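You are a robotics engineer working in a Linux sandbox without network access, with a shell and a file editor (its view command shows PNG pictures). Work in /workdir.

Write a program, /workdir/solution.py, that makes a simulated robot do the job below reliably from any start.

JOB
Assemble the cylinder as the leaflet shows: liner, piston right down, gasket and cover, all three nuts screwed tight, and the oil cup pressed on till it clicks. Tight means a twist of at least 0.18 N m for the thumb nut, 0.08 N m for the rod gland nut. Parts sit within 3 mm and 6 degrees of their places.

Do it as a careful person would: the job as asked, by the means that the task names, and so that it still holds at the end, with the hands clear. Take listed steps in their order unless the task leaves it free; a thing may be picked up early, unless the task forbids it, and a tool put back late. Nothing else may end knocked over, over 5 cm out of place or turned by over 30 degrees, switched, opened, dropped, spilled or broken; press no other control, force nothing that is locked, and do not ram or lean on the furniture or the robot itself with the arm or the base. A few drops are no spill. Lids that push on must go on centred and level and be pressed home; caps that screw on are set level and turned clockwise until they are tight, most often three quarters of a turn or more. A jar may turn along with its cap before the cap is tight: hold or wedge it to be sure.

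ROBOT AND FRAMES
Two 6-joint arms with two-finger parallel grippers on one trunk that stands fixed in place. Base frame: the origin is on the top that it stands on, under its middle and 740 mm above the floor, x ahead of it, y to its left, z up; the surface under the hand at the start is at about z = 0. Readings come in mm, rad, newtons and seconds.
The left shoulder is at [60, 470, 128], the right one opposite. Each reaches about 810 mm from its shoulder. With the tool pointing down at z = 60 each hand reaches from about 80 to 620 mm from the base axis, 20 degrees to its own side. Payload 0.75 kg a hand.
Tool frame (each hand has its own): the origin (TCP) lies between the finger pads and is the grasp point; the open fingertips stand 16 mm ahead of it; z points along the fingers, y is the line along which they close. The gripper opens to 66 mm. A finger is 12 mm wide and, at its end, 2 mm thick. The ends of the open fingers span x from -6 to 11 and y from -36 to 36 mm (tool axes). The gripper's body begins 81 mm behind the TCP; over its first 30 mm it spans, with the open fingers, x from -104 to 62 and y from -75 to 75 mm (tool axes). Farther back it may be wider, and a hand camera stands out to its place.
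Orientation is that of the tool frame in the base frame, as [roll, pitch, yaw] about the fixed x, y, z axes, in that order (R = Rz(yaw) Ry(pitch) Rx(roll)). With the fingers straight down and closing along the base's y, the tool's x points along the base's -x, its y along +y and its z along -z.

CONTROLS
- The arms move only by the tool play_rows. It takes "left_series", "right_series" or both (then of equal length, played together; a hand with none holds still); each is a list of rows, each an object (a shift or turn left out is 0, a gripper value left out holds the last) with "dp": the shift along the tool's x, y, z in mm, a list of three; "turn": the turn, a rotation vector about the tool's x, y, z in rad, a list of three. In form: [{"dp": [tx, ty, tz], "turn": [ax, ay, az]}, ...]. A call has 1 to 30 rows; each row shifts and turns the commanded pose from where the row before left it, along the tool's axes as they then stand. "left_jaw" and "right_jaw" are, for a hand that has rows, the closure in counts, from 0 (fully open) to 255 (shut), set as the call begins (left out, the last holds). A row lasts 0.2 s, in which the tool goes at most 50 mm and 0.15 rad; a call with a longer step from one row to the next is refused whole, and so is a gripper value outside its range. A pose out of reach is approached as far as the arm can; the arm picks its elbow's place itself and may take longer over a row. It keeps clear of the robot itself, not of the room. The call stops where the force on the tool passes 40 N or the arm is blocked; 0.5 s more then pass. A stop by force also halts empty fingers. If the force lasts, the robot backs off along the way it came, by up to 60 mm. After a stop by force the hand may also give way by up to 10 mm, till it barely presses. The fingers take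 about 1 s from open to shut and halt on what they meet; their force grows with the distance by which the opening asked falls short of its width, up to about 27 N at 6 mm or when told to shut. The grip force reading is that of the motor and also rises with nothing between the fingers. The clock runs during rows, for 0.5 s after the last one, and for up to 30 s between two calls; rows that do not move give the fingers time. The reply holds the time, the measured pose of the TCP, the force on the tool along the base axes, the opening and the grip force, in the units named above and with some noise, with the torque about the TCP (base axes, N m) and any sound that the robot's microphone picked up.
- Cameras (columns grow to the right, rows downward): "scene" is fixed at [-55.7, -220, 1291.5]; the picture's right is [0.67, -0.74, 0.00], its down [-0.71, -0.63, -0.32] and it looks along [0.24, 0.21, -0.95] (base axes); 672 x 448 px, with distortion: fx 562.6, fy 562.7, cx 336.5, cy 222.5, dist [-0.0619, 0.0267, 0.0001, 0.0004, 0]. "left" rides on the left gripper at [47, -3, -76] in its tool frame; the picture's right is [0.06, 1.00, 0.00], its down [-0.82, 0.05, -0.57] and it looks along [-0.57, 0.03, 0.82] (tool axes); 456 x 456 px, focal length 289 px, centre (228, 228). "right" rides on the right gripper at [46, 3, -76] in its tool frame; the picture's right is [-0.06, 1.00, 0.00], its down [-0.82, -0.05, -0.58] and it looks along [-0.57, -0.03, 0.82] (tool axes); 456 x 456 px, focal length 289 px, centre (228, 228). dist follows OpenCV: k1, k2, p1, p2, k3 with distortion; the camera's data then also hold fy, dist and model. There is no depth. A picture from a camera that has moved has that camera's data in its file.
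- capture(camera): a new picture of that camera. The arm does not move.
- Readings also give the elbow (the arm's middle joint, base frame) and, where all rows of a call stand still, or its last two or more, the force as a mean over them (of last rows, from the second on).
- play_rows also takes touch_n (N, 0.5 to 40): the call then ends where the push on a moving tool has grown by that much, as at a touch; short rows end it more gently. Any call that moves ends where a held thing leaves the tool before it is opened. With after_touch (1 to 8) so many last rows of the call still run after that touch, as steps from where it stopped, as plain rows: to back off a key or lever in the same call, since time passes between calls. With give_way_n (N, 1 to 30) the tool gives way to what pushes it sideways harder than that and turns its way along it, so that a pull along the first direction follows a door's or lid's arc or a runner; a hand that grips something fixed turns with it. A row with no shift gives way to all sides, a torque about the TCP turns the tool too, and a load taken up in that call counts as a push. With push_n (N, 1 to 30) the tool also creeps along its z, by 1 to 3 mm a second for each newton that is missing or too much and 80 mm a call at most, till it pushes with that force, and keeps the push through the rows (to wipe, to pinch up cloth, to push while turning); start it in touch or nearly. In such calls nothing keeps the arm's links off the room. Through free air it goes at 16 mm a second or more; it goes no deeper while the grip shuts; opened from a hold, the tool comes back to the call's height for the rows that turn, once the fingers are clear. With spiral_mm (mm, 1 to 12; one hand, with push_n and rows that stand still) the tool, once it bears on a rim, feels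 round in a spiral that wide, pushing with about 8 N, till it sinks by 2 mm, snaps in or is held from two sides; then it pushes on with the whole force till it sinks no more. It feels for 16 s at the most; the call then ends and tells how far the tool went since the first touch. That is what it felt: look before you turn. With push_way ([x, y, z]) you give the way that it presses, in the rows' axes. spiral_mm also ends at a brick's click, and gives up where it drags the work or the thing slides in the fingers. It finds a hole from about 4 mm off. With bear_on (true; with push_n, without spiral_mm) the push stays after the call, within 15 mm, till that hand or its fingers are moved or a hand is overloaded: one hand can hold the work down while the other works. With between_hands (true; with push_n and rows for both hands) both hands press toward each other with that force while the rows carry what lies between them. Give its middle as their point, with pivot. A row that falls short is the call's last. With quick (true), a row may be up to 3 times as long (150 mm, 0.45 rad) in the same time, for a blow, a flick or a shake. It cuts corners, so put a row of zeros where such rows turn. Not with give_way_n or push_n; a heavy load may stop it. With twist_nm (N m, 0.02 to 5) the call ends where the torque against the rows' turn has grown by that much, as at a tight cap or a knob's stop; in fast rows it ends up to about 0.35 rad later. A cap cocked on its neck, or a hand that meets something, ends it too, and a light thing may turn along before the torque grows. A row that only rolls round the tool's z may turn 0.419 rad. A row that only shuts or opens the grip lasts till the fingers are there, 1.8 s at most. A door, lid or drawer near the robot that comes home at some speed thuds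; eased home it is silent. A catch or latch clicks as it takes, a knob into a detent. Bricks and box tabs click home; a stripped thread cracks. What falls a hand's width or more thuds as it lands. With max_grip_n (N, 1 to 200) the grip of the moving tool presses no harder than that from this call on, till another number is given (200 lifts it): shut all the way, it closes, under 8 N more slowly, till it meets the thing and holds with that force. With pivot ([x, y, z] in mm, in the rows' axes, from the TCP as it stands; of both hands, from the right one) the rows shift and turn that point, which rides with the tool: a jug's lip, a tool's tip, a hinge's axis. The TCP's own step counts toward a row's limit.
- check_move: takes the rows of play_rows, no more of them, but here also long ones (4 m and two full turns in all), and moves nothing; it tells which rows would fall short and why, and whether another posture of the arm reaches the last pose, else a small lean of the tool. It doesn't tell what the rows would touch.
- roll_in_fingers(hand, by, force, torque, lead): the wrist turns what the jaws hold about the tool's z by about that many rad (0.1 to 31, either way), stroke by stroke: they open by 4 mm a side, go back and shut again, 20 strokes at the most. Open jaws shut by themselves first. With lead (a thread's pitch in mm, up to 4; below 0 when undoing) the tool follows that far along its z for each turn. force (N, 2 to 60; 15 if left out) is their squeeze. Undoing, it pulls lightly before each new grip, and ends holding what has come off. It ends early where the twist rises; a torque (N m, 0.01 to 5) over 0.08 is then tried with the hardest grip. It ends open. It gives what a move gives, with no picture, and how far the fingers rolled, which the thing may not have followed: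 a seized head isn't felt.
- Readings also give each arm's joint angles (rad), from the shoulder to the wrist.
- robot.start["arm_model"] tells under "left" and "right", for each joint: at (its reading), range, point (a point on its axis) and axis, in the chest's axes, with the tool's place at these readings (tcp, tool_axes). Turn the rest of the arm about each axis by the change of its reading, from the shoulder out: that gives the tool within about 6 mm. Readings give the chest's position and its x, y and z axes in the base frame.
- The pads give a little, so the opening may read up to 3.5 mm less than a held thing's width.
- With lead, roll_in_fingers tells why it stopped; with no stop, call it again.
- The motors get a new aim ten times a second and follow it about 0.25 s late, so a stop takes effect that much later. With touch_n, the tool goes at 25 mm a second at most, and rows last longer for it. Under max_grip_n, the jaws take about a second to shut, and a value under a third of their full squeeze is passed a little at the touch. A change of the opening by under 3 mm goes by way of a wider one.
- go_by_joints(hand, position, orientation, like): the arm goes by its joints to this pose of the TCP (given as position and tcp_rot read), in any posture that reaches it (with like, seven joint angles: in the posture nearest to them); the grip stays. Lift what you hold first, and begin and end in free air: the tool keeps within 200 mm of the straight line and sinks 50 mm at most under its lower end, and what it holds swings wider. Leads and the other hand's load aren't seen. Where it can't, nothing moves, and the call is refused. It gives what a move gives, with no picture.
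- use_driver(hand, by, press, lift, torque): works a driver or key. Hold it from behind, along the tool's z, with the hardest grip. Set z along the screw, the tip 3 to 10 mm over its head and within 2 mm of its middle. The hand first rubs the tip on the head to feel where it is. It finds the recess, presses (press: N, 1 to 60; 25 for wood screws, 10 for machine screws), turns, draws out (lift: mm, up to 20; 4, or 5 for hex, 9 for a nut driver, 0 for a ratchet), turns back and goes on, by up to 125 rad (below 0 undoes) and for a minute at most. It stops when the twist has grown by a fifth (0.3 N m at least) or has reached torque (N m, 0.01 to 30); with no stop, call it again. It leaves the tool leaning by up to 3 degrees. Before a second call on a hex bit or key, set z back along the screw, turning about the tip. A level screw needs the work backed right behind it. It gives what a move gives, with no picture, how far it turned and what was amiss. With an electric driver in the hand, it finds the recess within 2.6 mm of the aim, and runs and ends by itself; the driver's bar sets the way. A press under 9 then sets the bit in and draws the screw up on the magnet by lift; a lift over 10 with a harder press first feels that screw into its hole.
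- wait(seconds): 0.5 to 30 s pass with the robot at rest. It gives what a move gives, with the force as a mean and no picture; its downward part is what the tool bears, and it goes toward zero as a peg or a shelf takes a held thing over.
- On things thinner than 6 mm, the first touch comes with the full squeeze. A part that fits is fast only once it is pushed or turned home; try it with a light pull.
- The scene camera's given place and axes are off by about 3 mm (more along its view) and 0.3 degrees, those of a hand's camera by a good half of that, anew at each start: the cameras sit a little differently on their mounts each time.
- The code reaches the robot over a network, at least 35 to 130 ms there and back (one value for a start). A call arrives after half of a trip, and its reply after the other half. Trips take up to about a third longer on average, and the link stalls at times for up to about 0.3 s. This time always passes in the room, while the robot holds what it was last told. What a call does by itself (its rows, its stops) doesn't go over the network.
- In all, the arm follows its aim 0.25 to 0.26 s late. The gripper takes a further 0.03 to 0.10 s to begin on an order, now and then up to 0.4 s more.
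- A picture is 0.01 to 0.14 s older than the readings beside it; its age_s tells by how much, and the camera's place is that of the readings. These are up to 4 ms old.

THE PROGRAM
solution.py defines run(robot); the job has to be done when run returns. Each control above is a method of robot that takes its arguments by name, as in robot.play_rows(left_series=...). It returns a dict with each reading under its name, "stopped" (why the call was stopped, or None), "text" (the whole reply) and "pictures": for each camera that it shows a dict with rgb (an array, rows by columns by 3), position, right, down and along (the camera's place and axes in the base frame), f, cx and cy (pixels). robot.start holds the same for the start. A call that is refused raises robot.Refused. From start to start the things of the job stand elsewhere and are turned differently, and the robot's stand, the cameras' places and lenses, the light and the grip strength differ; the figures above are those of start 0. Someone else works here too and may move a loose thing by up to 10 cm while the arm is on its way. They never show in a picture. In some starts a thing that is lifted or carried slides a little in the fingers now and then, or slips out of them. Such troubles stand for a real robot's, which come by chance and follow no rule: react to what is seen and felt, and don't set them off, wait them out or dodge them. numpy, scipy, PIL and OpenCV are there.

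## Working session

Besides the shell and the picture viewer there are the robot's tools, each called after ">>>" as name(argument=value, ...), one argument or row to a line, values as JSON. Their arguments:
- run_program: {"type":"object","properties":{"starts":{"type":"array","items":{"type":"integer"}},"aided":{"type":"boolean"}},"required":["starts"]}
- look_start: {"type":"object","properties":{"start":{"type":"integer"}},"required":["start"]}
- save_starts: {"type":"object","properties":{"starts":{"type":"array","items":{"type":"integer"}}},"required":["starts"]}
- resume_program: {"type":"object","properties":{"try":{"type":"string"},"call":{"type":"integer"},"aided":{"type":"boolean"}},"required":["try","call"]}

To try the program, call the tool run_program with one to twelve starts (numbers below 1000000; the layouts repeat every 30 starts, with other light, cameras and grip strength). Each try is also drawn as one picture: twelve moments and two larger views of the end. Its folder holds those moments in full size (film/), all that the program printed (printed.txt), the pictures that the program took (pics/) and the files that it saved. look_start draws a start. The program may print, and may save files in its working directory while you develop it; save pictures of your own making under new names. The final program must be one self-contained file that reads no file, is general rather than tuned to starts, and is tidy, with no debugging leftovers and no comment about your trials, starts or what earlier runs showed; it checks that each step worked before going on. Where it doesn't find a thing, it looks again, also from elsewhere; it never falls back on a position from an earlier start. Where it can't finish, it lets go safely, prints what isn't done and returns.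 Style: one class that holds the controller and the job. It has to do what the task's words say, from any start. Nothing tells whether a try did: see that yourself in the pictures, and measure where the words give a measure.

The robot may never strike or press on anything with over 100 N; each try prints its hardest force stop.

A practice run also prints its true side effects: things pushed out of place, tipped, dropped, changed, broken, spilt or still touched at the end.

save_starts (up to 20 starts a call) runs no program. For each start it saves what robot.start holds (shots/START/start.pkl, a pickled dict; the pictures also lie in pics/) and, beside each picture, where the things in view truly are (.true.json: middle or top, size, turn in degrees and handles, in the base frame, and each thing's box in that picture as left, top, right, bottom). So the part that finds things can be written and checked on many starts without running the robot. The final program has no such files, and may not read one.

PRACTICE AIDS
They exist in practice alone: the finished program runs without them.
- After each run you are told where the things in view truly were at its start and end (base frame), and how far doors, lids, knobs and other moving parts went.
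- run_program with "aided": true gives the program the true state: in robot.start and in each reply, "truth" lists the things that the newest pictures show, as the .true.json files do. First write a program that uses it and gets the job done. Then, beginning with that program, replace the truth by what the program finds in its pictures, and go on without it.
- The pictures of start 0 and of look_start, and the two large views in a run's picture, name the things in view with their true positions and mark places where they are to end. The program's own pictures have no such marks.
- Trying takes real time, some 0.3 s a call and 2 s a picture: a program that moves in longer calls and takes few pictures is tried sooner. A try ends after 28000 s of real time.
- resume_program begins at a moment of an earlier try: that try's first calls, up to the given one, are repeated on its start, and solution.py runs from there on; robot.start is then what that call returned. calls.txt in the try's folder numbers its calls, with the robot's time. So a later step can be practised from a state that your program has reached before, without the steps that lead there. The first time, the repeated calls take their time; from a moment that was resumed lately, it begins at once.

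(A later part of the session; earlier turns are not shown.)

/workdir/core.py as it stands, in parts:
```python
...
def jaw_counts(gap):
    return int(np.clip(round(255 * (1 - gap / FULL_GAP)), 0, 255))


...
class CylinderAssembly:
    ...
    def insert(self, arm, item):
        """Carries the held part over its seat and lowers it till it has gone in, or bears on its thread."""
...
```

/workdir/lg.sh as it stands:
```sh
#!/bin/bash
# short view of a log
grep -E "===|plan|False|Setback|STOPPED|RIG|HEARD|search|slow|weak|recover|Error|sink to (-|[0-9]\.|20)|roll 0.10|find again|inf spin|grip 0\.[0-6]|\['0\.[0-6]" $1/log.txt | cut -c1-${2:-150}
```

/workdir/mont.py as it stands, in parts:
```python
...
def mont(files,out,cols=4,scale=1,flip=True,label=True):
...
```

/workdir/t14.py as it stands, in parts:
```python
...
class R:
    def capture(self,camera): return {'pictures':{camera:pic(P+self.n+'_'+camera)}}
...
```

```bash
cd /workdir && cat tracer.py; cat t12.py t13.py; ls; ls runs | tail -30
```

```text
"""logging subclass of the real program"""
from dev import *
import traceback,os
def things(r):
    t=r.get('truth') or [];return t['things'] if isinstance(t,dict) else t
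class T(CylinderAssembly):
    npic=0;truth=[];last=7
    def __init__(s,robot): super().__init__(Counted(robot))
    def log(s,*a): print('#%d %.0f'%(s.robot.n,s.reply['time']),*a,flush=True)
    def note(s,r):
        s.reply=r
        if r.get('heard'): s.log('HEARD',r['heard'])
        if r.get('stopped') and 'torque' not in r['stopped']: s.log('STOPPED',r['stopped'][:150])
        return super().note(r)
    def look(s,arm):
        v=super().look(arm);s.view=v;s.truth=things(s.robot.last);g=v.gauge;e=twist(s.casting,g.pose)
        s.gtext='g%.2f/%d'%(g.score,g.count)
        if g.count>30 and g.score<.68: s.log('  weak gauge',s.gtext,tw(e))
        return v
    def pic(s,tag):
        s.npic+=1
        its=[(a.held.form,s.tool(a)@a.grip) for a in s.arms if a.held]+[(CASTING,along(Z,0)@s.casting)]+s.standing()
        cv2.imwrite(f'd{s.npic:03d}.jpg',draw(s.view,its,2,None,flip=False,text=tag));return 'd%d'%s.npic
    def err(s,item,pose):
        c=carry(pose,[[0,0,item.form.high[2]/2]])[0];ts=[t for t in s.truth if NAMES.get(t['name'])==item.name]
        if not ts: return ''
        t=min(ts,key=lambda t:np.linalg.norm(t['centre']-c));return 'vs truth %s T%.0f/%d'%((c-t['centre']-s.bias()).round(1),tilt(pose)/DEG,t['tilt'])
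    def bias(s):
        if not hasattr(s,'rig0'):
            t=[t for t in things(s.robot.start) if 'gasket' in t['name']];s.rig0=s.casting[:3,3]-(np.array([t[0]['centre'][0]+40,t[0]['centre'][1]-245,9]) if t else s.casting[:3,3])
        return s.rig0
    def find_again(s,item): s.log('find again',item.name,item.last_seen);super().find_again(item)
    def move_casting(s,pose): s.log('RIG MOVED',tw(twist(s.casting,pose)));super().move_casting(pose)
    def sight(s,arm,item,*a):
        old=item.pose;fits=[];f0=core.fit
        def spy(views,forms,*b,**k):
            f=f0(views,forms,*b,**k)
            if forms[0] is item.form: fits.append('%.2f/%d'%(f.score,f.count))
            return f
        core.fit=spy
        try: r=super().sight(arm,item,*a)
        finally: core.fit=f0
        s.log('  sight',r,fits,s.gtext,tw(twist(old,item.pose)),s.err(item,item.pose),s.pic('sight'));return r
    def see_grip(s,arm):
        old=arm.grip;f=super().see_grip(arm);s.log('  grip %.2f/%d'%(f.score,f.count),s.gtext,tw(twist(old,f.pose)),'gap',arm.gap,s.err(arm.held,s.tool(arm)@arm.grip),s.pic('grip'));return f
    def approach(s,arm,frame,goal,end=0.,tolerance=.6,way=-Z):
        n=s.robot.n;s.steps=[];r=super().approach(arm,frame,goal,end,tolerance,way);e=twist(goal,s.tool(arm)@frame);e[:3]+=end*way
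        s.log('  approach',end.__round__(1),r,s.robot.n-n,'steps',tw(e),'F',arm.force)
        if not r: print('      ',' '.join(s.steps))
        return r
    steps=[]
    def steer(s,arm,frame,by,**o):
        a=s.tool(arm)@frame;r=super().steer(arm,frame,by,**o);d=twist(a,s.tool(arm)@frame)
        s.steps.append('(%.1f %.1f %.1f>%.1f %.1f %.1f F%.0f)'%(*by[:3],*d[:3],arm.force[2]));return r
    def sink(s,arm,frame,goal,end,pace):
        n=s.robot.n;s.steps=[];r=super().sink(arm,frame,goal,end,pace);s.log('  sink to %.1f:'%end,s.robot.n-n,'steps',tw(twist(goal,s.tool(arm)@frame)),'F',arm.force,[x.split('F')[1][:-1] for x in s.steps[-6:]]);return r
    def roll(s,arm,angle,pace=.41,gap=None,**o):
        r=super().roll(arm,angle,pace,gap,**o)
        if gap is None: s.log('  roll %.2f -> %.3f'%(angle,r),'spin %.2f'%arm.joints[5],'F',arm.force,'gap',arm.gap)
        return r
    def regrip(s,arm,item):
        n=s.robot.n;r=super().regrip(arm,item);s.log('  height %.2f'%r,s.robot.n-n,'calls',[t['yaw'] for t in s.truth if NAMES.get(t['name'])==item.name and np.linalg.norm(t['centre'][:2]-item.pose[:2,3])<15]);return r
    def has_caught(s,arm,item):
        r=super().has_caught(arm,item);s.log('  caught',r,twist(s.seat(item),s.tool(arm)@arm.grip)[:3]);return r
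    def plan(s,item):
        t=time.process_time();g,pose,place=super().plan(item);s.log('plan',item.name,g.arm.side,g.hold.height,round(g.lean/DEG),'tilt %.0f'%(tilt(pose)/DEG),None if place is None else (place[:3,3],tilt(place)/DEG),'%.0fs'%(time.process_time()-t));return g,pose,place
    def travel(s,arm,goal,*a,**k):
        t=time.process_time();super().travel(arm,goal,*a,**k);t=time.process_time()-t
        if t>5: s.log('  slow route %.0fs'%t)
    def search(s,views):
        t=time.process_time();sought=s.missing();super().search(views)
        s.log('search %.0fs'%(time.process_time()-t),[(p.name,None if p.pose is None else (p.pose[:3,3].round(),round(tilt(p.pose)/DEG))) for p in sought])
    def set_gap(s,arm,gap,**o):
        super().set_gap(arm,gap,**o)
        if gap==0 and abs(arm.gap-25)>2: s.log('  shut',arm.gap)
    def recover(s): s.log('recover');super().recover()
    def install(s,item):
        s.save('%d'%[p is item for p in s.parts].index(True));super().install(item);s.log('DONE',item.name)
        if item is s.parts[s.last] and s.last<7: raise KeyboardInterrupt
    def save(s,tag):
        d={k:v for k,v in vars(s).items() if k not in('robot','view')};d['calls']=s.robot.n
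        pickle.dump(d,open(f'state_{s.robot.n}.pkl','wb'));s.log('=== part',tag)
    @classmethod
    def resume(c,robot,path):
        s=c.__new__(c);d=pickle.load(open(path,'rb'));s.robot=Counted(robot,d.pop('calls'));vars(s).update(d);fresh=parts_list()
        for old,new in zip(s.parts,fresh):
            for k in('pose','fitted','last_seen'): setattr(new,k,getattr(old,k))
        s.parts=fresh
        if 'left_position' in robot.start: s.note(robot.start)
        s.survey=lambda:None;inst=s.install;s.install=lambda it:None if it.fitted else inst(it)
        s.save=lambda tag:(pickle.dump({**{k:v for k,v in vars(s).items() if k not in('robot','view','survey','install','save')},'calls':s.robot.n},open(f'state_{s.robot.n}.pkl','wb')),s.log('=== part',tag))
        return s
def run(robot):
    import io,contextlib
    spec=open('/workdir/resume.txt').read().strip() if os.path.exists('/workdir/resume.txt') else ''
    real=sys.stdout
    with open('log.txt','w') as f, contextlib.redirect_stdout(f):
        try:
            j=T.resume(robot,spec.split()[0]) if spec else T(robot)
            if len(spec.split())>1: j.last=int(spec.split()[1])
            j.run()
        except KeyboardInterrupt: print('stopped early\n')
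        except Exception: traceback.print_exc(file=f)
    lines=open('log.txt').read().splitlines()
    print('\n'.join([l[:170] for l in lines if any(k in l for k in('Setback','STOPPED','RIG','Error','Not done','assembled','thud'))][:14]+lines[-2:-1]))
from dev import *
import tracer
def load(path):
    s=CylinderAssembly.__new__(CylinderAssembly);d=pickle.load(open(path,'rb'));vars(s).update(d);fresh=parts_list()
    for old,new in zip(s.parts,fresh):
        for k in('pose','fitted','last_seen'): setattr(new,k,getattr(old,k))
    s.parts=fresh
    return s
if __name__=='__main__':
  for path,k in (('runs/026_start21/state_89.pkl',1),('runs/026_start16/state_572.pkl',7),('runs/026_start23/state_475.pkl',7),('runs/026_start24/state_628.pkl',7),('runs/026_start28/state_94.pkl',1)):
    s=load(path);item=s.parts[k];g,pose,place=s.plan(item);arm=g.arm
    print(path,'rig',s.rig[:3,3],'leaflet',s.leaflet[:3,3],'item',item.pose[:3,3],'place',place[:3,3])
    tool=pose@inverse(g.grip);arm.joints=solve(arm,along(Z,LIFT)@tool);arm.held,arm.hold,arm.grip=item,g.hold,g.grip;arm.gap=g.hold.width
    goal=solve(arm,along(Z,LIFT)@place@inverse(arm.grip))
    for margin, detours in ((22, 0), (22, 60), (13, 0), (13, 120), (6, 120)):
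        route=s.find_route(arm,goal,arm.gap,margin,detours)
        if route is not None: break
    print(margin,detours);print(route/DEG)
    fine,gone=spaced(arm,route);count=int(gone[-1]/32)+1;speeds=np.r_[0.4,np.ones(count),0.6,0.25]
    P=resampled(fine,gone,np.cumsum(speeds)/speeds.sum()*gone[-1]);T=true_pose(arm,P)
    cl=s.clearance(arm,P,arm.gap,(item.form,arm.grip))
    for i,(q,t,c) in enumerate(zip(P,T,cl)): print(i+1,(q/DEG).round(),t[:3,3].round(),t[:3,2].round(2),'%.0f'%c)
from t12 import *
from PIL import Image
def pic(path):
    d=json.load(open(path+'.json'));d['rgb']=np.array(Image.open(path+'.png').convert('RGB'));return d
def viewof(s,arm,path,gap):
    view=make_view(pic(path));arm.joints=view.joints=backward(arm,view.pose@inverse(arm.read_mount));arm.gap=gap
    view.pose=arm.mount;view.free=cv2.dilate(silhouette(view,finger_blocks(gap)),np.ones((5,5)))==0;view.pose=s.tool(arm)@arm.mount
    return view
if __name__=='__main__':
  s=load('runs/026_start2/state_132.pkl');arm=s.arms[0];P='runs/026_start2/pics/'
  pr=stiffness([3,3,3,.02,.02,.02])
  for n in('023','025','028','038','047','059','088','131','152','155'):
    v=viewof(s,arm,P+n+'_left',66)
    both=fit([v],[CASTING,BOARD],s.rig,pr,(8,5,3,2.5),s.standing())
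    c=fit([v],[CASTING],both.pose,pr,(4,3,2.5),s.standing());b=fit([v],[BOARD],c.pose,LEVEL,(6,3,2.5),s.standing()+[(CASTING,c.pose)])
    print(n,'both %.2f/%d'%(both.score,both.count),tw(twist(s.rig,both.pose)),'cast %.2f/%d'%(c.score,c.count),tw(twist(both.pose,c.pose)),'board rel %.2f/%d'%(b.score,b.count),tw(twist(c.pose,b.pose)))
  g=s.parts[2];ims=[]
  for n in('175','184','192','257'):
    v=viewof(s,arm,P+n+'_left',54.6)
    G=fit([Record(**{**vars(v),'free':np.ones_like(v.free)})],[GASKET],s.rig@shift([0,0,70.1+{'175':60,'184':28,'192':17.3,'257':17.3}[n]]),stiffness([4,4,4,.05,.05,.05]),(14,8,5,3,2.5))
    bl=s.standing(g)+[(GASKET,G.pose)]
    both=fit([v],[CASTING,BOARD],s.rig,pr,(8,5,3,2.5),bl);c=fit([v],[CASTING],both.pose,pr,(4,3,2.5),bl)
    print(n,'gasket %.2f/%d'%(G.score,G.count),tw(twist(both.pose,G.pose)),tw(twist(c.pose,G.pose)),'both %.2f/%d cast %.2f/%d'%(both.score,both.count,c.score,c.count))
    im=cv2.resize(v.rgb[...,::-1],None,fx=6,fy=6,interpolation=cv2.INTER_CUBIC)
    for col,pts in(((0,255,0),carry(both.pose,np.vstack([ring(2.65,87.2,at,count=24)[:,:3] for at in STUDS]))),((255,0,255),carry(G.pose,np.vstack([ring(3.4,2,at,count=24)[:,:3] for at in STUDS])))):
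        for u in project(v,pts): cv2.circle(im,tuple(((u+.5)*6).astype(int)),1,col,-1)
    row=[]
    for at in STUDS:
        u=(project(v,carry(G.pose,[[*at,2]]))[0]*6).astype(int);im2=cv2.copyMakeBorder(im,200,200,200,200,0);row.append(im2[u[1]:u[1]+400,u[0]:u[0]+400][::-1,::-1])
    ims.append(np.vstack(row))
  cv2.imwrite('v/m.png',np.hstack(ims))
__pycache__
build.py
core.py
data
dev.py
ed.py
good1.py
lay.py
lg.sh
mont.py
off.py
old
pics
plot.py
runs
shots
sol_wrapper.py
solution.py
src
src_ctx4
src_ctx5
start0
t1.py
t10.py
t11.py
t12.py
t13.py
t14.py
t15.py
t16.py
t2.py
t3.py
t4.py
t5.py
t6.py
t7.py
t8.py
t9.py
tracer.py
v
x1.py
x2.py
x3.py
023_start3
024_start10
024_start16
024_start2
024_start21
025_start2
026_start1
026_start10
026_start16
026_start2
026_start21
026_start23
026_start24
026_start25
026_start28
026_start7
027_start10
027_start2
028_start10
028_start2
028_start34
028_start35
028_start36
028_start38
028_start39
028_start42
028_start49
028_start52
028_start57
028_start7
```

```bash
cd /workdir && cat dev.py && ./lg.sh runs/028_start36 190 | tail -50
```

```text
import sys,pickle,time,json
sys.path.insert(0,'/workdir')
from core import *
import core
np.set_printoptions(precision=2,suppress=True,linewidth=170)
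NAMES={'cylinder liner':'liner','piston':'piston','cover gasket':'gasket','cylinder cover':'cover','thumb nut':'thumb nut','rod gland nut':'gland nut','oil cup':'oil cup'}
def draw(view,items,scale=2,crop=None,flip=True,text=''):
    im=cv2.resize(view.rgb[...,::-1],None,fx=scale,fy=scale,interpolation=cv2.INTER_CUBIC)
    for k,(form,pose) in enumerate(items):
        for u in visible_edges(view,form,pose,[it for j,it in enumerate(items) if j!=k])[1]:
            cv2.circle(im,tuple(((u+.5)*scale*16-8).astype(int)),11,(0,255,0) if k else (255,0,255),-1,cv2.LINE_AA,4)
    if crop is not None:
        c=(np.clip(project(view,[crop[0]])[0],crop[1],np.array(view.free.shape[::-1])-crop[1])*scale).astype(int);r=int(crop[1]*scale);im=im[c[1]-r:c[1]+r,c[0]-r:c[0]+r]
    im=im[::-1,::-1].copy() if flip else im
    cv2.putText(im,text,(3,14),0,0.5,(0,255,255),1);return im
def tw(x): return '[%s | %s]'%(' '.join('%.2f'%v for v in x[:3]),' '.join('%.2f'%v for v in x[3:]/DEG))
def load_truth(job,things):
    nuts=0
    for t in things:
        c=np.array(t['centre'])
        if t['name']=='cylinder casting': job.casting=job.board=shift([c[0],c[1],9])
        elif t['name']=='leaflet': job.leaflet=shift([c[0],c[1],0])@about(Z,(t['yaw']+90)*DEG)@along(X,-96.5)
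        elif t['name'] in NAMES:
            its=[p for p in job.parts if p.name==NAMES[t['name']]];it=its[0]
            if len(its)>1: it=its[nuts];nuts+=1
            it.pose=shift([c[0],c[1],t['foot_top_z'][0]])@about(Z,(t['yaw']+90)*DEG);it.truth=t
def saved_truth(n):
    out={}
    for cam in('scene','left','right'):
        for f in __import__('glob').glob(f'/workdir/shots/{n%30}/pics/*{cam}.true.json'):
            for t in json.load(open(f))['things']: out[(t['name'],tuple(t['centre']))]=t
    return list(out.values())

class Counted:
    def __init__(s,robot,n=0): s.r=robot;s.n=n;s.start=robot.start;s.Refused=robot.Refused
    def __getattr__(s,name):
        f=getattr(s.r,name)
        def g(**k):
            out=f(**k);s.n+=1;s.last=out;return out
        return g
class Dev(CylinderAssembly):
    verbose=True;npic=0
    def __init__(s,robot): super().__init__(Counted(robot))
    def note(s,r):
        s.reply=r
        if r.get('heard'): print('   HEARD',r['heard'],'at call',s.robot.n)
        return super().note(r)
    def tail(s):
        t=s.reply['text'];return t[t.find('chest axes'):].split('\n',1)[-1].replace('\n',' | ')[:400]
    def say(s,arm,tag,target=None):
        print('#%d %6.1f %-10s'%(s.robot.n,s.reply['time'],tag),tw(twist(target,s.tool(arm))) if target is not None else '','F',arm.force,'M',np.array(s.reply[arm.side+'_moment']),'gap',arm.gap,s.reply[arm.side+'_gripper_force'],(s.reply['stopped'] or '')[:60])
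    def snap(s,arm,tag,crop=None):
        v=s.look(arm);s.npic+=1
        its=[(a.held.form,s.tool(a)@a.grip) for a in s.arms if a.held]+[(CASTING,s.casting)]+s.standing()
        cv2.imwrite(f'd{s.npic:02d}.png',draw(v,its,2,crop,flip=False,text=''))
        print('   look',s.npic,tag,'score %.2f n %d'%(v.gauge.score,v.gauge.count),tw(twist(s.casting,v.gauge.pose)));return v
    def save(s,tag):
        d={k:v for k,v in vars(s).items() if k not in('robot','reply')};d['calls']=s.robot.n
        pickle.dump(d,open(f'state_{tag}.pkl','wb'));print('SAVED',tag,'at call',s.robot.n)
    @classmethod
    def resume(c,robot,path):
        s=c.__new__(c);d=pickle.load(open(path,'rb'));s.robot=Counted(robot,d.pop('calls'));vars(s).update(d)
        for old,new in zip(s.parts,parts_list()):
            for k,v in vars(new).items():
                if k not in('pose','fitted') and (k in('form','seat','entry','width','grip','bite','release','leans') or not hasattr(old,k)): setattr(old,k,v)
        if 'left_position' in robot.start: s.note(robot.start)
        return s
#43 88 === part 0
#43 88 plan liner right 49 15 tilt 0 None 1s
#60 135   approach 0 False 6 steps [-0.59 -1.79 -2.38 | -0.47 0.11 0.04] F [ -4.1 -12.7  -0.9]
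#71 145   approach 16 False 7 steps [-0.61 -1.39 -2.61 | -0.35 0.06 -0.11] F [-2.7 -7.5  0.9]
#78 150   approach 0 False 5 steps [-0.90 -0.94 -1.70 | -0.06 0.11 0.06] F [-1.8 -6.3  1.8]
#117 186   approach 58.1 False 6 steps [0.36 -1.28 -2.47 | -1.12 0.62 -0.51] F [-3.2 -5.9 -2.4]
#152 215   sink to 20.0: 9 steps [-0.25 -0.78 19.71 | 0.02 0.03 -0.05] F [-3.8 -4.6 -1.9] ['3', '6', '-2', '-2', '-1', '-2']
#157 220 === part 1
#157 220 plan piston left 88 30 tilt 0 None 1s
#222 286   sink to -3.0: 18 steps [2.22 -2.88 1.55 | -3.72 -1.94 0.23] F [  4.5 -11.    9.9] ['2', '5', '5', '7', '6', '10']
#227 292 === part 2
#227 292 plan gasket left 1 30 tilt 0 None 1s
#271 336   approach 19.1 False 7 steps [-0.20 0.23 -3.00 | 0.64 0.39 0.15] F [ 2.6 -2.8  4. ]
#297 357   approach 19.1 False 13 steps [0.40 0.61 -1.34 | -1.02 -0.75 0.52] F [ 5.6 -8.6  1.1]
#316 372   approach 19.1 False 7 steps [-0.76 -0.14 -1.21 | 0.26 0.35 -0.15] F [ 2.4 -4.4  2.6]
#348 397   sink to 7.5: 3 steps [0.17 -0.16 6.41 | -1.10 -0.96 0.40] F [ 2.9 -4.6  0.2] ['2', '2', '0']
#353 403 === part 3
#353 403 plan cover left 14.5 30 tilt 0 None 4s
#356 414   sight False ['0.06/163', '0.11/162'] g0.85/13 [0.00 0.00 0.00 | 0.00 0.00 0.00] vs truth [47.4 50.1 -0.6] T0/0 d34
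Setback: the cover is not where it was.
#356 414 recover
#360 420 === part 3
#360 420 find again cover [413.61 207.45   9.  ]
#372 443 search 3s [('cover', (array([367., 158.,   9.]), 0))]
#372 443 plan cover left 14.5 30 tilt 0 None 4s
#395 479 STOPPED stopped in row 21 (left hand): the held thing left the tool; the commanded pose is now the measured one
Setback: the arm was stopped on its way: stopped in row 21 (left hand): the held thing left the tool; the commanded pose is now the measured one.
#395 479 recover
#399 484 === part 3
#399 484 find again cover [332.85 -85.24 148.86]
#432 568 search 20s [('cover', None)]
Setback: no clear way for the arm.
#472 650 recover
#476 674 === part 3
#476 674 find again cover [332.85 -85.24 148.86]
#506 744 search 18s [('cover', None)]
#552 848 search 26s [('cover', None)]
Setback: the cover is not to be found.
#552 848 recover
#556 857 === part 3
#556 857 find again cover [332.85 -85.24 148.86]
#588 938 search 24s [('cover', None)]
#634 1037 search 20s [('cover', None)]
Setback: the cover is not to be found.
#634 1037 recover
#638 1045 === part 3
#638 1045 find again cover [332.85 -85.24 148.86]
#669 1117 search 19s [('cover', None)]
Setback: no clear way for the arm.
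#708 1193 recover
```

```bash
cd /workdir && grep -n -A45 "=== part 6" runs/028_start7/log.txt | cut -c1-220 | head -70
```

```text
173:#546 724 === part 6
174-#546 724 plan gland nut right 8.5 -15 tilt 32 (array([137.33, -59.16,   9.  ]), np.float64(0.0)) 5s
175-#549 734   sight True ['0.93/35'] g0.89/179 [0.31 -0.67 0.21 | 0.02 -0.06 -0.00] vs truth [-0.5 -1.   0.2] T32/30 d67
176-#554 739   approach 16 True 4 steps [-0.57 0.48 0.04 | 0.02 -0.38 0.20] F [11.1 15.6 -1.9]
177-#556 740   sight True ['0.91/54'] g0.88/144 [1.06 -0.11 0.65 | 0.18 -0.57 -0.00] vs truth [ 0.5 -1.1  0.9] T31/30 d68
178-#563 746   approach 0 True 7 steps [-0.77 -0.24 0.50 | 0.22 -0.10 0.06] F [10.1 13.8 -2. ]
179-#568 757   grip 0.85/53 g0.88/40 [0.20 0.20 -0.14 | 0.01 -0.02 0.22] gap 23.9 vs truth [-0.9 -0.   1.5] T1/1 d69
180-#576 764   approach 6 True 8 steps [0.08 0.62 0.18 | 0.35 -0.21 -0.15] F [1.3 2.  2.5]
181-#581 768   sink to -2.5: 5 steps [-0.20 0.50 1.58 | 0.35 0.13 0.04] F [-1.5 -3.3 10.8] ['3', '4', '5', '7', '11']
182-#586 774   sight True ['0.94/37'] g0.85/93 [0.30 0.40 -0.12 | -0.00 0.00 0.00] vs truth [-0.2 -0.4 -0.7] T0/0 d70
183-#586 774 plan gland nut left 8.5 0 tilt 0 None 1s
184-#590 788   sight True ['0.87/59'] g0.81/38 [-0.01 -0.51 0.14 | 0.00 0.00 -0.00] vs truth [-0.2 -0.9 -0.5] T0/0 d71
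185-#597 794   approach 16 False 6 steps [1.24 1.86 -1.80 | 0.33 -0.23 0.01] F [-1.5  6.2  0.3]
186-       (-1.4 -0.2 -5.6>-1.9 0.6 -9.1 F3) (-0.0 -0.6 -2.4>0.1 0.2 -1.5 F2) (-0.1 -0.7 -1.9>-2.0 -2.2 -0.5 F3) (1.3 0.8 -1.7>0.9 -0.0 -0.4 F3) (0.6 0.8 -1.5>1.2 0.4 -1.0 F4) (-0.2 0.5 -1.2>0.9 2.6 -4.3 F0)
187-#599 795   sight True ['0.86/58'] g0.82/26 [-0.06 0.46 0.12 | 0.00 -0.00 -0.00] vs truth [-0.2 -0.5 -0.4] T0/0 d72
188-#605 800   approach 0 True 6 steps [-0.05 0.58 -1.21 | 0.04 0.02 0.25] F [ 0.6 -5.1  3. ]
189-#609 805   grip 0.79/57 g0.79/13 [-0.65 0.10 0.54 | 0.00 0.02 -0.00] gap 23.8 vs truth [-0.5 -1.2 -0.6] T0/0 d73
190-#613 815   grip 0.76/58 g0.79/113 [-0.00 0.01 0.05 | -0.01 0.09 -0.00] gap 23.8 vs truth [ 0.3 -1.6  0.8] T0/0 d74
191-#618 820   approach 33.5 True 5 steps [-0.24 0.44 -0.26 | 0.13 0.07 -0.28] F [ 0.8 -0.7  3.3]
192-#620 821   grip 0.80/58 g0.78/110 [0.06 -0.01 -0.02 | -0.02 0.09 -0.00] gap 23.8 vs truth [ 0.5 -0.6  0.5] T0/0 d75
193-#625 825   approach 24.5 True 5 steps [0.49 0.35 0.66 | 0.86 0.14 -0.03] F [0.4 1.8 1.7]
194-#632 830   sink to 16.5: 7 steps [-0.01 -0.41 15.66 | 1.86 0.59 -0.06] F [-0.7  3.2  1.7] ['2', '2', '3', '4', '3', '2']
195-#634 831   grip 0.76/58 g0.78/120 [0.02 0.01 -0.03 | -0.02 0.09 -0.00] gap 23.8 vs truth [-0.1 -0.7  0. ] T2/2 d76
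196-#639 836   sink to -3.0: 5 steps [-0.05 -0.17 2.44 | 2.03 0.66 0.15] F [ 0.3 -1.3 13.1] ['-2', '2', '2', '3', '13']
197-#640 840   roll 5.28 -> -0.005 spin -2.84 F [-0.7  3.8  4.6] gap 23.8
198-#642 842   grip 0.72/58 g0.74/111 [0.51 -0.12 -1.79 | -0.02 0.06 0.00] gap 23.8 vs truth [ 0.1 -1.8  0.3] T2/0 d77
199-#642 842   caught True [ 0.1  -0.55  1.85]
200-#645 847   weak gauge g0.18/127 [0.83 0.79 -0.46 | 0.02 0.01 -0.03]
201-#645 847   sight True ['0.36/23', '0.84/44'] g0.18/127 [-13.38 0.24 -0.25 | -1.16 0.45 0.00] vs truth [-0.2 -1.4  0. ] T1/0 d78
202-Setback: the gland nut is not on its thread.
203-#645 847 recover
204:#649 852 === part 6
205-#649 852 find again gland nut [174.51  70.35 101.6 ]
206-#652 860   weak gauge g0.40/302 [-0.03 0.34 0.25 | -0.05 -0.11 -0.05]
207-#655 869   weak gauge g0.28/248 [0.25 0.35 -0.02 | -0.06 -0.14 0.01]
208-#658 880   weak gauge g0.43/334 [0.08 -0.81 -0.11 | -0.01 -0.08 -0.07]
209-#661 889   weak gauge g0.41/302 [0.15 1.62 -0.09 | -0.21 0.05 0.01]
210-#664 906   weak gauge g0.44/122 [-0.39 -0.14 0.05 | -0.11 -0.02 0.00]
211-#667 911   weak gauge g0.41/180 [-0.60 -0.83 -0.07 | -0.05 -0.21 0.06]
212-#670 921   weak gauge g0.35/281 [0.19 -0.03 0.07 | 0.02 -0.19 -0.01]
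213-#673 930   weak gauge g0.30/147 [0.24 0.36 0.22 | 0.01 -0.12 -0.13]
214-#676 940   weak gauge g0.39/226 [0.27 -0.55 0.98 | 0.23 0.09 -0.12]
215-#679 948   weak gauge g0.28/286 [-0.15 1.86 -0.24 | -0.04 -0.27 0.00]
216-#679 948 search 34s [('gland nut', None)]
217-#682 959   weak gauge g0.48/357 [-0.15 -0.85 -0.75 | 0.07 -0.14 -0.00]
218-#685 968   weak gauge g0.50/133 [0.06 0.39 -0.60 | -0.05 -0.03 -0.04]
219-#688 972   weak gauge g0.48/375 [0.03 0.19 -0.51 | -0.13 -0.33 -0.03]
220-#691 981   weak gauge g0.34/300 [0.28 0.07 0.11 | -0.11 -0.03 -0.14]
221-#695 993   weak gauge g0.52/347 [-0.25 0.34 0.14 | 0.03 0.47 0.01]
222-#701 1000   weak gauge g0.59/184 [-0.62 0.58 -0.39 | 0.11 -0.11 0.00]
223-#704 1005   weak gauge g0.37/208 [0.21 0.97 0.28 | -0.06 -0.09 0.01]
224-#708 1027   weak gauge g0.35/263 [0.08 -1.05 0.22 | 0.04 -0.00 0.02]
225-#711 1036   weak gauge g0.30/175 [-0.17 -0.51 -0.00 | 0.07 -0.26 -0.14]
226-#714 1048   weak gauge g0.37/233 [0.02 -0.20 0.27 | 0.10 0.05 -0.08]
227-#717 1057   weak gauge g0.27/296 [-0.37 0.70 0.54 | -0.08 -0.10 0.11]
228-#720 1071   weak gauge g0.35/214 [-0.41 -0.34 1.63 | 0.17 -0.13 -0.07]
229-#723 1080   weak gauge g0.38/260 [1.53 2.03 1.45 | -0.09 -0.36 0.05]
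230-#723 1080 search 43s [('gland nut', None)]
231-Setback: the gland nut is not to be found.
232-#723 1080 recover
233:#727 1092 === part 6
234-#727 1092 find again gland nut [174.51  70.35 101.6 ]
235-#730 1098   weak gauge g0.40/280 [0.32 0.95 0.13 | -0.16 0.01 -0.04]
236-#733 1107   weak gauge g0.26/246 [0.28 0.07 -0.06 | -0.03 -0.24 -0.01]
237-#736 1117   weak gauge g0.44/340 [-0.45 -0.93 -0.16 | -0.04 -0.08 0.01]
238-#739 1126   weak gauge g0.40/300 [-0.14 1.56 -0.11 | -0.18 0.06 -0.08]
239-#742 1142   weak gauge g0.43/128 [-0.54 0.06 0.45 | -0.02 -0.10 0.03]
240-#745 1148   weak gauge g0.40/179 [-0.59 -0.55 0.09 | -0.07 -0.11 0.10]
241-#748 1158   weak gauge g0.37/219 [0.57 0.93 0.56 | 0.06 0.11 -0.02]
242-#751 1167   weak gauge g0.27/287 [-0.13 1.57 0.26 | 0.01 -0.13 0.14]
```

```bash
cd /workdir && ls runs/028_start7 | head -30 | tr '\n' ' '; sed -n 636,650p runs/028_start7/calls.txt | cut -c1-400; ls runs/028_start7/pics | sed -n 150,200p | tr '\n' ' '; cat runs/028_start7/printed.txt | head -30 | cut -c1-300
```

```text
calls.txt d001.jpg d002.jpg d003.jpg d004.jpg d005.jpg d006.jpg d007.jpg d008.jpg d009.jpg d010.jpg d011.jpg d012.jpg d013.jpg d014.jpg d015.jpg d016.jpg d017.jpg d018.jpg d019.jpg d020.jpg d021.jpg d022.jpg d023.jpg d024.jpg d025.jpg d026.jpg d027.jpg d028.jpg d029.jpg 636 833.4 s play_rows
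637 834.4 s play_rows
638 835.4 s play_rows
639 836.5 s play_rows
640 840.5 s play_rows
641 841.5 s wait
642 841.6 s capture
643 845.6 s play_rows
644 846.6 s wait
645 846.7 s capture
646 848.4 s play_rows
647 850.1 s play_rows
648 851.3 s play_rows
649 852.3 s play_rows
650 859.0 s play_rows
290_left.png 305_left.json 305_left.png 312_left.json 312_left.png 316_left.json 316_left.png 324_left.json 324_left.png 334_left.json 334_left.png 338_left.json 338_left.png 344_left.json 344_left.png 355_left.json 355_left.png 371_left.json 371_left.png 374_left.json 374_left.png 382_left.json 382_left.png 391_left.json 391_left.png 394_left.json 394_left.png 402_left.json 402_left.png 412_left.json 412_left.png 423_left.json 423_left.png 434_left.json 434_left.png 438_left.json 438_left.png 441_left.json 441_left.png 448_left.json 448_left.png 454_left.json 454_left.png 459_left.json 459_left.png 465_left.json 465_left.png 470_left.json 470_left.png 479_left.json 479_left.png Setback: the gland nut is not on its thread.
Setback: the gland nut is not to be found.
Setback: the gland nut is not to be found.
Setback: the gland nut is not to be found.
Setback: the gland nut is not to be found.
Setback: the gland nut is not to be found.
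Not done: gland nut, oil cup.
#1035 2103 recover
```

```bash
cd /workdir && cat mont.py; python3 mont.py 3 0.6 runs/028_start7/d076.jpg runs/028_start7/d077.jpg runs/028_start7/d078.jpg; for n in 2 10 34 35 39 49 52 57; do echo "-- $n"; grep -A200 "=== part 6" runs/028_start$n/log.txt | grep -E "sink to -3|caught|roll|sight|height" | sed -n 3,12p | cut -c1-170; done
```

```text
import cv2,numpy as np,sys,glob,os
def mont(files,out,cols=4,scale=1,flip=True,label=True):
    ims=[]
    for f in files:
        im=cv2.imread(f) if isinstance(f,str) else f
        if isinstance(f,str) and flip and 'scene' not in f and 'film' not in f: im=im[::-1,::-1]
        im=cv2.resize(im,None,fx=scale,fy=scale,interpolation=cv2.INTER_CUBIC if scale>1 else cv2.INTER_AREA)
        if label and isinstance(f,str): cv2.putText(im,os.path.basename(f)[:-4],(3,14),0,0.5,(0,255,255),1)
        ims.append(im)
    h=max(i.shape[0] for i in ims);w=max(i.shape[1] for i in ims)
    rows=(len(ims)+cols-1)//cols
    M=np.zeros((rows*h,cols*w,3),np.uint8)
    for k,i in enumerate(ims): M[k//cols*h:k//cols*h+i.shape[0],k%cols*w:k%cols*w+i.shape[1]]=i
    cv2.imwrite(out,M)
if __name__=='__main__':
    mont(sys.argv[3:],'v/m.png',int(sys.argv[1]),float(sys.argv[2]))
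-- 2
#644 879   sight True ['0.84/59'] g0.89/26 [1.75 2.23 0.95 | 0.00 0.00 0.00] vs truth [-1.  -0.6  0.4] T0/0 d74
#648 891   sight True ['0.86/58'] g0.78/181 [-0.09 -0.04 -0.43 | 0.00 0.00 -0.00] vs truth [-1.1 -0.6 -0. ] T0/0 d75
#656 898   sight True ['0.82/58'] g0.66/73 [0.29 0.10 0.20 | 0.00 -0.00 -0.00] vs truth [-0.8 -0.5  0.2] T0/0 d76
#691 938   sink to -3.0: 5 steps [0.26 -0.15 2.88 | 0.90 0.49 -0.10] F [ 4.6 -4.9 12.7] ['-0', '3', '2', '8', '13']
#692 943   roll 5.48 -> 0.011 spin -2.83 F [-6.3 11.1  1.5] gap 24.0
#694 944   caught True [0.44 0.1  1.43]
#697 949   sight True ['0.82/55'] g0.79/73 [0.07 -0.77 0.64 | -0.00 -0.00 -0.00] vs truth [-0.5 -0.8  0.5] T1/0 d82
#699 952   height 2.07 5 calls [151.0]
#700 956   roll 5.69 -> 0.041 spin -2.84 F [-6.5  8.6 -0.1] gap 24.1
#703 961   sight True ['0.81/55'] g0.82/75 [0.08 -0.15 -0.54 | -0.00 -0.00 -0.00] vs truth [-0.4  0.1  1. ] T1/0 d83
-- 10
#581 844   sight True ['0.94/41'] g0.83/71 [-0.00 0.88 0.18 | -0.00 0.00 0.00] vs truth [-0.2 -0.1 -0.4] T0/0 d67
#584 848   sight True ['0.90/58'] g0.88/139 [0.01 -0.13 0.15 | -0.00 -0.00 0.00] vs truth [-0.1 -0.3 -0.2] T0/0 d68
#593 857   sight True ['0.84/58'] g0.87/55 [-0.17 -0.51 1.07 | 0.00 -0.00 -0.00] vs truth [-0.3 -0.8  0.9] T0/0 d69
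#628 896   sink to -3.0: 5 steps [-0.04 0.67 2.90 | 0.13 0.13 0.36] F [ 1.3  5.1 12.9] ['3', '3', '1', '7', '13']
#629 899   roll 5.48 -> 0.023 spin 2.85 F [-1.1  1.   5.9] gap 23.7
#631 900   caught True [-0.13  0.69  1.84]
#634 906   sight True ['0.84/52'] g0.81/91 [0.20 -0.15 -0.29 | 0.00 -0.01 -0.00] vs truth [ 0.1  0.4 -0. ] T1/0 d75
#636 909   height 1.55 5 calls [57.0]
#637 912   roll 5.69 -> 0.026 spin 2.84 F [-0.6 -3.9  0.1] gap 24.2
#640 918   sight True ['0.86/55'] g0.82/93 [0.15 0.38 -0.49 | 0.00 -0.00 -0.00] vs truth [0.2 0.8 0.5] T1/0 d76
-- 34
#574 782   sink to -3.0: 6 steps [0.05 0.52 2.97 | 1.43 -0.81 -0.02] F [3.9 8.6 8.9] ['3', '1', '2', '3', '3', '9']
#575 787   roll 5.41 -> 0.062 spin 2.83 F [1.1 0.  0.5] gap 23.8
#577 788   caught True [0.24 0.41 2.33]
#580 794   sight True ['0.78/55'] g0.71/100 [-0.04 0.05 -0.34 | -0.84 -0.72 -0.00] vs truth [0.  0.3 0.4] T2/0 d71
#583 797   height 1.99 6 calls [-68.0]
#584 802   roll 5.68 -> 0.071 spin 2.84 F [-2.2 -3.3  0.6] gap 23.6
#587 807   sight True ['0.81/55'] g0.72/97 [0.12 0.10 -0.57 | 0.37 0.06 0.00] vs truth [0.1 0.3 0.9] T2/0 d72
#588 809   height 1.42 4 calls [-33.0]
#589 814   roll 5.69 -> 0.067 spin 2.84 F [-2.  -6.1  0.4] gap 24.0
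#592 820   sight True ['0.80/55'] g0.71/98 [0.07 0.45 -0.62 | -0.02 -0.26 -0.00] vs truth [0.2 0.8 1.2] T2/0 d73
-- 35
#614 803   sink to -3.0: 5 steps [-0.44 -1.17 2.94 | 0.82 0.33 -0.09] F [-0.6 -4.3 15.9] ['2', '3', '4', '3', '16']
#615 807   roll 5.45 -> 0.062 spin -2.84 F [-0.1 -2.2 12.1] gap 23.9
#617 808   caught True [ 0.03 -1.46  2.3 ]
#620 813   sight True ['0.83/51'] g0.83/72 [-0.54 -0.07 -0.27 | -0.01 -0.00 0.00] vs truth [-0.5 -1.6  0.5] T1/0 d76
#624 817   height 2.03 7 calls [-19.0]
#625 823   roll 5.70 -> 0.045 spin -2.84 F [ 1.4 -6.8  0.2] gap 23.9
#628 828   sight True ['0.83/55'] g0.85/73 [0.17 0.06 -0.11 | -0.00 -0.00 0.00] vs truth [-0.3 -1.5  1.4] T1/0 d77
#629 830   height 1.92 4 calls [16.0]
#630 833   roll 5.69 -> -0.042 spin -2.84 F [ 2.3 -8.  -0.5] gap 23.9
#633 838   sight True ['0.85/55'] g0.85/73 [0.03 -0.09 -1.09 | -0.01 0.00 0.00] vs truth [-0.3 -1.6  1.3] T1/0 d78
-- 39
#587 760   sink to -3.0: 6 steps [-0.23 0.88 2.88 | 2.67 -1.11 0.06] F [ 1.1  5.8 11.7] ['2', '2', '2', '4', '7', '12']
#588 765   roll 4.79 -> -0.018 spin 2.84 F [-2.4  0.2  4.6] gap 23.9
#590 766   caught True [-0.24  0.7   1.58]
#593 771   sight True ['0.75/47'] g0.77/99 [0.20 0.16 0.48 | -1.84 -1.03 -0.00] vs truth [-0.2  0.6  0.5] T3/0 d71
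#597 775   height 2.06 7 calls [60.0]
#598 779   roll 5.68 -> 0.035 spin 2.84 F [-1.2 -4.4  0.2] gap 24.3
#601 784   sight True ['0.80/55'] g0.76/93 [-0.02 0.01 -0.64 | -0.91 -0.76 -0.00] vs truth [-0.3  0.7  0.9] T2/0 d72
#608 790   height 1.42 10 calls [95.0]
#609 794   roll 5.69 -> 0.036 spin 2.83 F [-0.4  0.2 -0.4] gap 24.2
#612 799   sight True ['0.81/56'] g0.75/101 [0.25 0.21 -0.83 | -0.41 -0.28 0.00] vs truth [-0.1 -0.1  1. ] T3/0 d73
-- 49
#559 732   sink to -3.0: 5 steps [0.36 -0.12 3.01 | -0.62 -0.33 0.01] F [-3.3 10.   8.9] ['2', '0', '-1', '8', '9']
#560 737   roll 5.29 -> 0.034 spin -2.84 F [-2.7  6.1  7.3] gap 24.1
#562 738   caught True [ 0.41 -0.09  1.53]
#565 743   sight True ['0.80/55'] g0.82/81 [-0.10 -0.62 0.85 | -0.76 0.55 -0.00] vs truth [ 0.2 -0.6  0.8] T1/0 d71
#569 747   height 2.38 7 calls [8.0]
#570 751   roll 5.68 -> 0.003 spin -2.85 F [ 1.2 -4.7 -0.3] gap 24.2
#573 756   sight True ['0.83/55'] g0.84/82 [-0.07 -0.28 -0.65 | -0.46 0.11 -0.00] vs truth [0.1 0.1 1.2] T1/0 d72
#574 758   height 1.73 4 calls [43.0]
#575 762   roll 5.69 -> 0.042 spin -2.84 F [ 2.2 -4.2  0.7] gap 23.9
#578 767   sight True ['0.82/55'] g0.85/79 [-0.14 -0.01 -0.93 | 0.08 -0.01 -0.00] vs truth [-0.   0.1  1.2] T1/0 d73
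-- 52
#624 814   sink to -3.0: 6 steps [-0.23 -0.07 2.29 | 2.46 -0.80 -0.06] F [-0.3 -1.   9.4] ['2', '2', '2', '3', '7', '9']
#625 819   roll 5.51 -> 0.027 spin 2.84 F [1.2 2.5 8.7] gap 24.2
#627 820   caught True [0.31 0.32 2.05]
#630 825   sight True ['0.83/53'] g0.76/94 [0.08 0.16 0.00 | -0.99 -0.74 0.00] vs truth [0.2 0.3 0.5] T2/0 d78
#633 828   height 2.05 6 calls [-105.0]
#634 832   roll 5.69 -> 0.019 spin 2.84 F [-2.6 -4.5  0.4] gap 24.1
#637 836   sight True ['0.84/54'] g0.74/94 [0.16 0.00 -0.85 | -0.37 -0.22 -0.00] vs truth [0.4 0.3 0.6] T2/0 d79
#642 841   height 1.20 8 calls [-70.0]
#643 844   roll 5.70 -> -0.023 spin 2.84 F [0.5 0.8 0.1] gap 24.3
#646 849   sight True ['0.80/51'] g0.77/93 [-0.51 -0.19 -1.16 | 0.33 0.03 0.00] vs truth [-0.1  0.1  0.5] T2/0 d80
-- 57
#520 725   sight True ['0.89/58'] g0.77/250 [0.37 -0.50 0.16 | -0.00 0.00 -0.00] vs truth [ 0.5  0.4 -0.4] T0/0 d62
#524 738   sight True ['0.88/58'] g0.83/40 [-0.29 0.31 0.01 | 0.00 0.00 -0.00] vs truth [ 0.2  0.8 -0.4] T0/0 d63
#532 745   sight True ['0.88/58'] g0.86/24 [-0.14 -0.29 0.21 | 0.00 0.00 -0.00] vs truth [ 0.1  0.5 -0.2] T0/0 d64
#572 790   sink to -3.0: 5 steps [0.15 -0.03 2.92 | -0.27 -0.09 -0.02] F [ 0.9 -1.8 15.2] ['4', '4', '4', '12', '15']
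#573 794   roll 5.34 -> 0.018 spin -2.84 F [-1.1  0.2 10.3] gap 24.1
#575 795   caught True [ 0.45 -0.25  1.68]
#578 800   sight True ['0.82/55'] g0.81/92 [-0.27 -0.43 0.71 | -1.06 0.94 -0.00] vs truth [-0.   0.4  0.8] T2/0 d70
#581 804   height 2.39 6 calls [67.0]
#582 808   roll 5.68 -> 0.080 spin -2.84 F [ 0.8 -2.1 -3.4] gap 23.8
#585 812   sight True ['0.84/56'] g0.83/79 [-0.34 -0.24 -0.69 | -0.14 0.59 0.00] vs truth [-0.3  0.2  1.1] T1/0 d71
```

View /workdir/v/m.png

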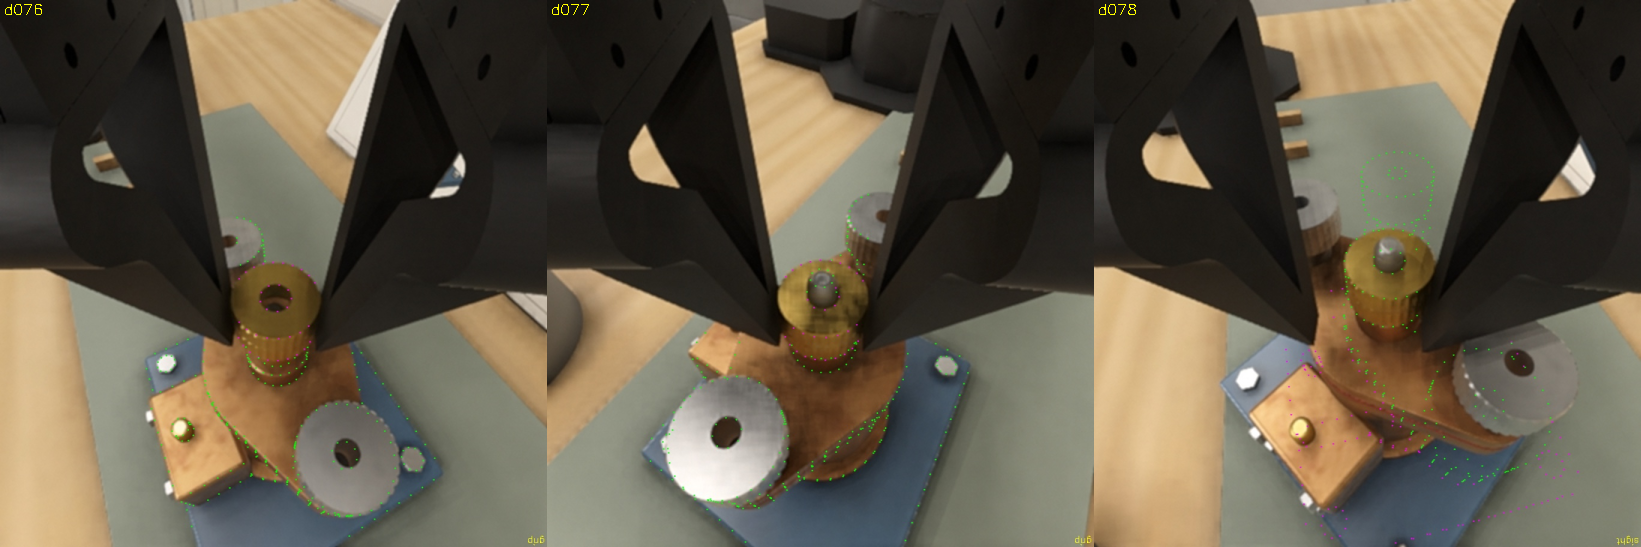

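```bash
cd /workdir && cat sol_wrapper.py && cat > solution.py <<'E'
import sys
sys.path.insert(0,'/workdir')
from dev import *
def run(robot):
    def show(tag,r):
        c=[(t['centre'],t['yaw']) for t in (r.get('truth') or []) if 'casting' in t['name']] if not isinstance(r.get('truth'),dict) else ''
        print(tag,r['left_position'],r['left_tcp_rot'],r['left_force'],r['left_moment'],r['left_finger_gap'],r['stopped'])
    show('start',robot.start)
    robot.capture(camera='left')
    show('open',robot.play_rows(left_series=[{"dp":[0,0,0]}]*2,left_jaw=jaw_counts(31.2)))
    robot.capture(camera='left')
    for k in range(7):
        show('roll',robot.play_rows(left_series=[{"turn":[0,0,-0.405]}]*2))
        robot.capture(camera='left')
E
```

```text
import sys
import os;os.environ['OMP_NUM_THREADS']=os.environ['OPENBLAS_NUM_THREADS']='1'
sys.path.insert(0,'/workdir')
from tracer import run
```

>>> resume_program(
  try="028_start7",
  call=641,
  aided=true,
)

```text
start 7: the program ran to its end; ended at 833 s after 17 calls; force stops 0; side effects: none; picture: runs/029_start7/film.png
truly, at the start (base frame, mm): cylinder liner middle [158.0, 222.0, 37.0], turned 137.0 degrees; piston middle [288.0, 162.0, 59.0], turned 38.0 degrees; cover gasket middle [145.0, 315.0, 22.0], turned -90.0 degrees; cylinder cover middle [272.0, 335.0, 22.0], turned 63.0 degrees; thumb nut middle [191.0, -77.0, 22.0], turned -115.0 degrees; thumb nut middle [210.0, -206.0, 22.0], turned 157.0 degrees; rod gland nut middle [318.0, -44.0, 13.0], turned 153.0 degrees; oil cup middle [255.0, -161.0, 25.0], turned 6.0 degrees; leaflet middle [458.0, 94.0, 133.0], turned -89.0 degrees
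truly, at the end (base frame, mm): cover gasket middle [181.0, 71.0, 80.0], turned -136.0 degrees; cylinder cover middle [184.0, 72.0, 93.0], turned 12.0 degrees; thumb nut middle [226.0, 84.0, 100.0], turned 23.0 degrees; thumb nut middle [185.0, 30.0, 100.0], turned -37.0 degrees; rod gland nut middle [319.0, -44.0, 13.0], turned 153.0 degrees; oil cup middle [255.0, -161.0, 25.0], turned 6.0 degrees; leaflet middle [458.0, 94.0, 133.0], turned -89.0 degrees; cylinder board middle [200.0, 70.0, 11.0], turned -90.0 degrees; cylinder casting middle [185.0, 70.0, 53.0], turned -90.0 degrees
start [352.6, 23.2, 152.2] [3.047, -0.026, -0.817] [-0.3, 1.0, -0.9] [-0.08, 0.06, -0.04] 0.1 None
open [352.1, 23.5, 152.3] [3.047, -0.023, -0.819] [-5.3, 6.3, -3.6] [-0.18, -0.24, 0.04] 31.2 None
roll [352.4, 22.8, 151.8] [3.056, 0.051, -0.018] [-0.1, 0.2, -0.2] [0.0, -0.06, -0.01] 31.2 None
roll [352.5, 23.5, 151.8] [3.12, 0.094, 0.796] [-2.2, 4.2, -2.5] [-0.23, -0.04, 0.02] 31.2 None
roll [352.3, 23.7, 151.9] [-3.086, 0.078, 1.611] [-5.6, 7.6, -3.8] [-0.13, -0.1, 0.02] 31.2 None
roll [352.2, 23.3, 152.6] [-3.046, 0.016, 2.417] [-1.3, 1.2, -1.1] [-0.11, 0.02, 0.04] 31.2 None
roll [351.9, 23.1, 152.7] [-3.063, -0.061, -3.063] [-4.5, 5.4, -2.3] [-0.17, -0.19, 0.0] 31.2 None
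roll [352.0, 23.2, 152.8] [-3.131, -0.1, -2.253] [0.3, -0.9, -0.7] [0.08, 0.05, 0.0] 31.2 None
roll [352.3, 22.7, 152.8] [3.077, -0.079, -1.436] [2.3, -4.7, 1.8] [0.18, 0.23, -0.03] 31.2 None
```

```bash
cd /workdir && cp sol_wrapper.py solution.py && ls runs/028_start36/film runs/028_start36/pics | grep -v json | tr '\n' ' ' | cut -c1-1500; python3 - <<'E'
import glob
from mont import mont
fs=sorted(glob.glob('/workdir/runs/028_start36/pics/*.png'))
import os
sel=[f for f in fs if 399<int(os.path.basename(f).split('_')[0])<470]
print(len(sel));mont(sel[:18],'v/m.png',6,0.6)
E
```

```text
runs/028_start36/film: 00_0s.png 01_37s.png 02_81s.png 03_147s.png 04_206s.png 05_284s.png 06_351s.png 07_489s.png 08_710s.png 09_895s.png 10_1054s.png 11_1218s.png  runs/028_start36/pics: 000_left.png 000_right.png 000_scene.png 004_scene.png 008_right.png 012_right.png 017_right.png 021_right.png 024_right.png 028_right.png 033_left.png 038_left.png 044_left.png 048_left.png 051_left.png 055_left.png 060_right.png 068_right.png 078_right.png 089_right.png 098_right.png 109_right.png 120_right.png 124_right.png 131_right.png 141_right.png 150_right.png 166_right.png 181_right.png 186_left.png 194_left.png 206_left.png 209_left.png 218_left.png 232_left.png 256_left.png 259_left.png 268_left.png 282_left.png 285_left.png 295_left.png 306_left.png 316_left.png 333_left.png 342_left.png 353_left.png 365_left.png 380_left.png 388_left.png 392_left.png 399_left.png 402_left.png 406_left.png 409_left.png 412_left.png 422_left.png 432_left.png 442_right.png 445_right.png 448_right.png 451_right.png 455_right.png 458_right.png 462_left.png 465_left.png 470_right.png 473_right.png 477_left.png 480_left.png 484_left.png 487_left.png 491_right.png 494_right.png 497_right.png 500_right.png 505_left.png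 508_left.png 512_right.png 515_right.png 523_right.png 526_right.png 529_right.png 532_right.png 536_right.png 539_right.png 542_right.png 545_right.png 548_right.png 551_right.png 556_left.png 559_left.png 562_left.png 565_left.png 569_right.png 572_right.png 575_right.png 578_right.png 
14
```

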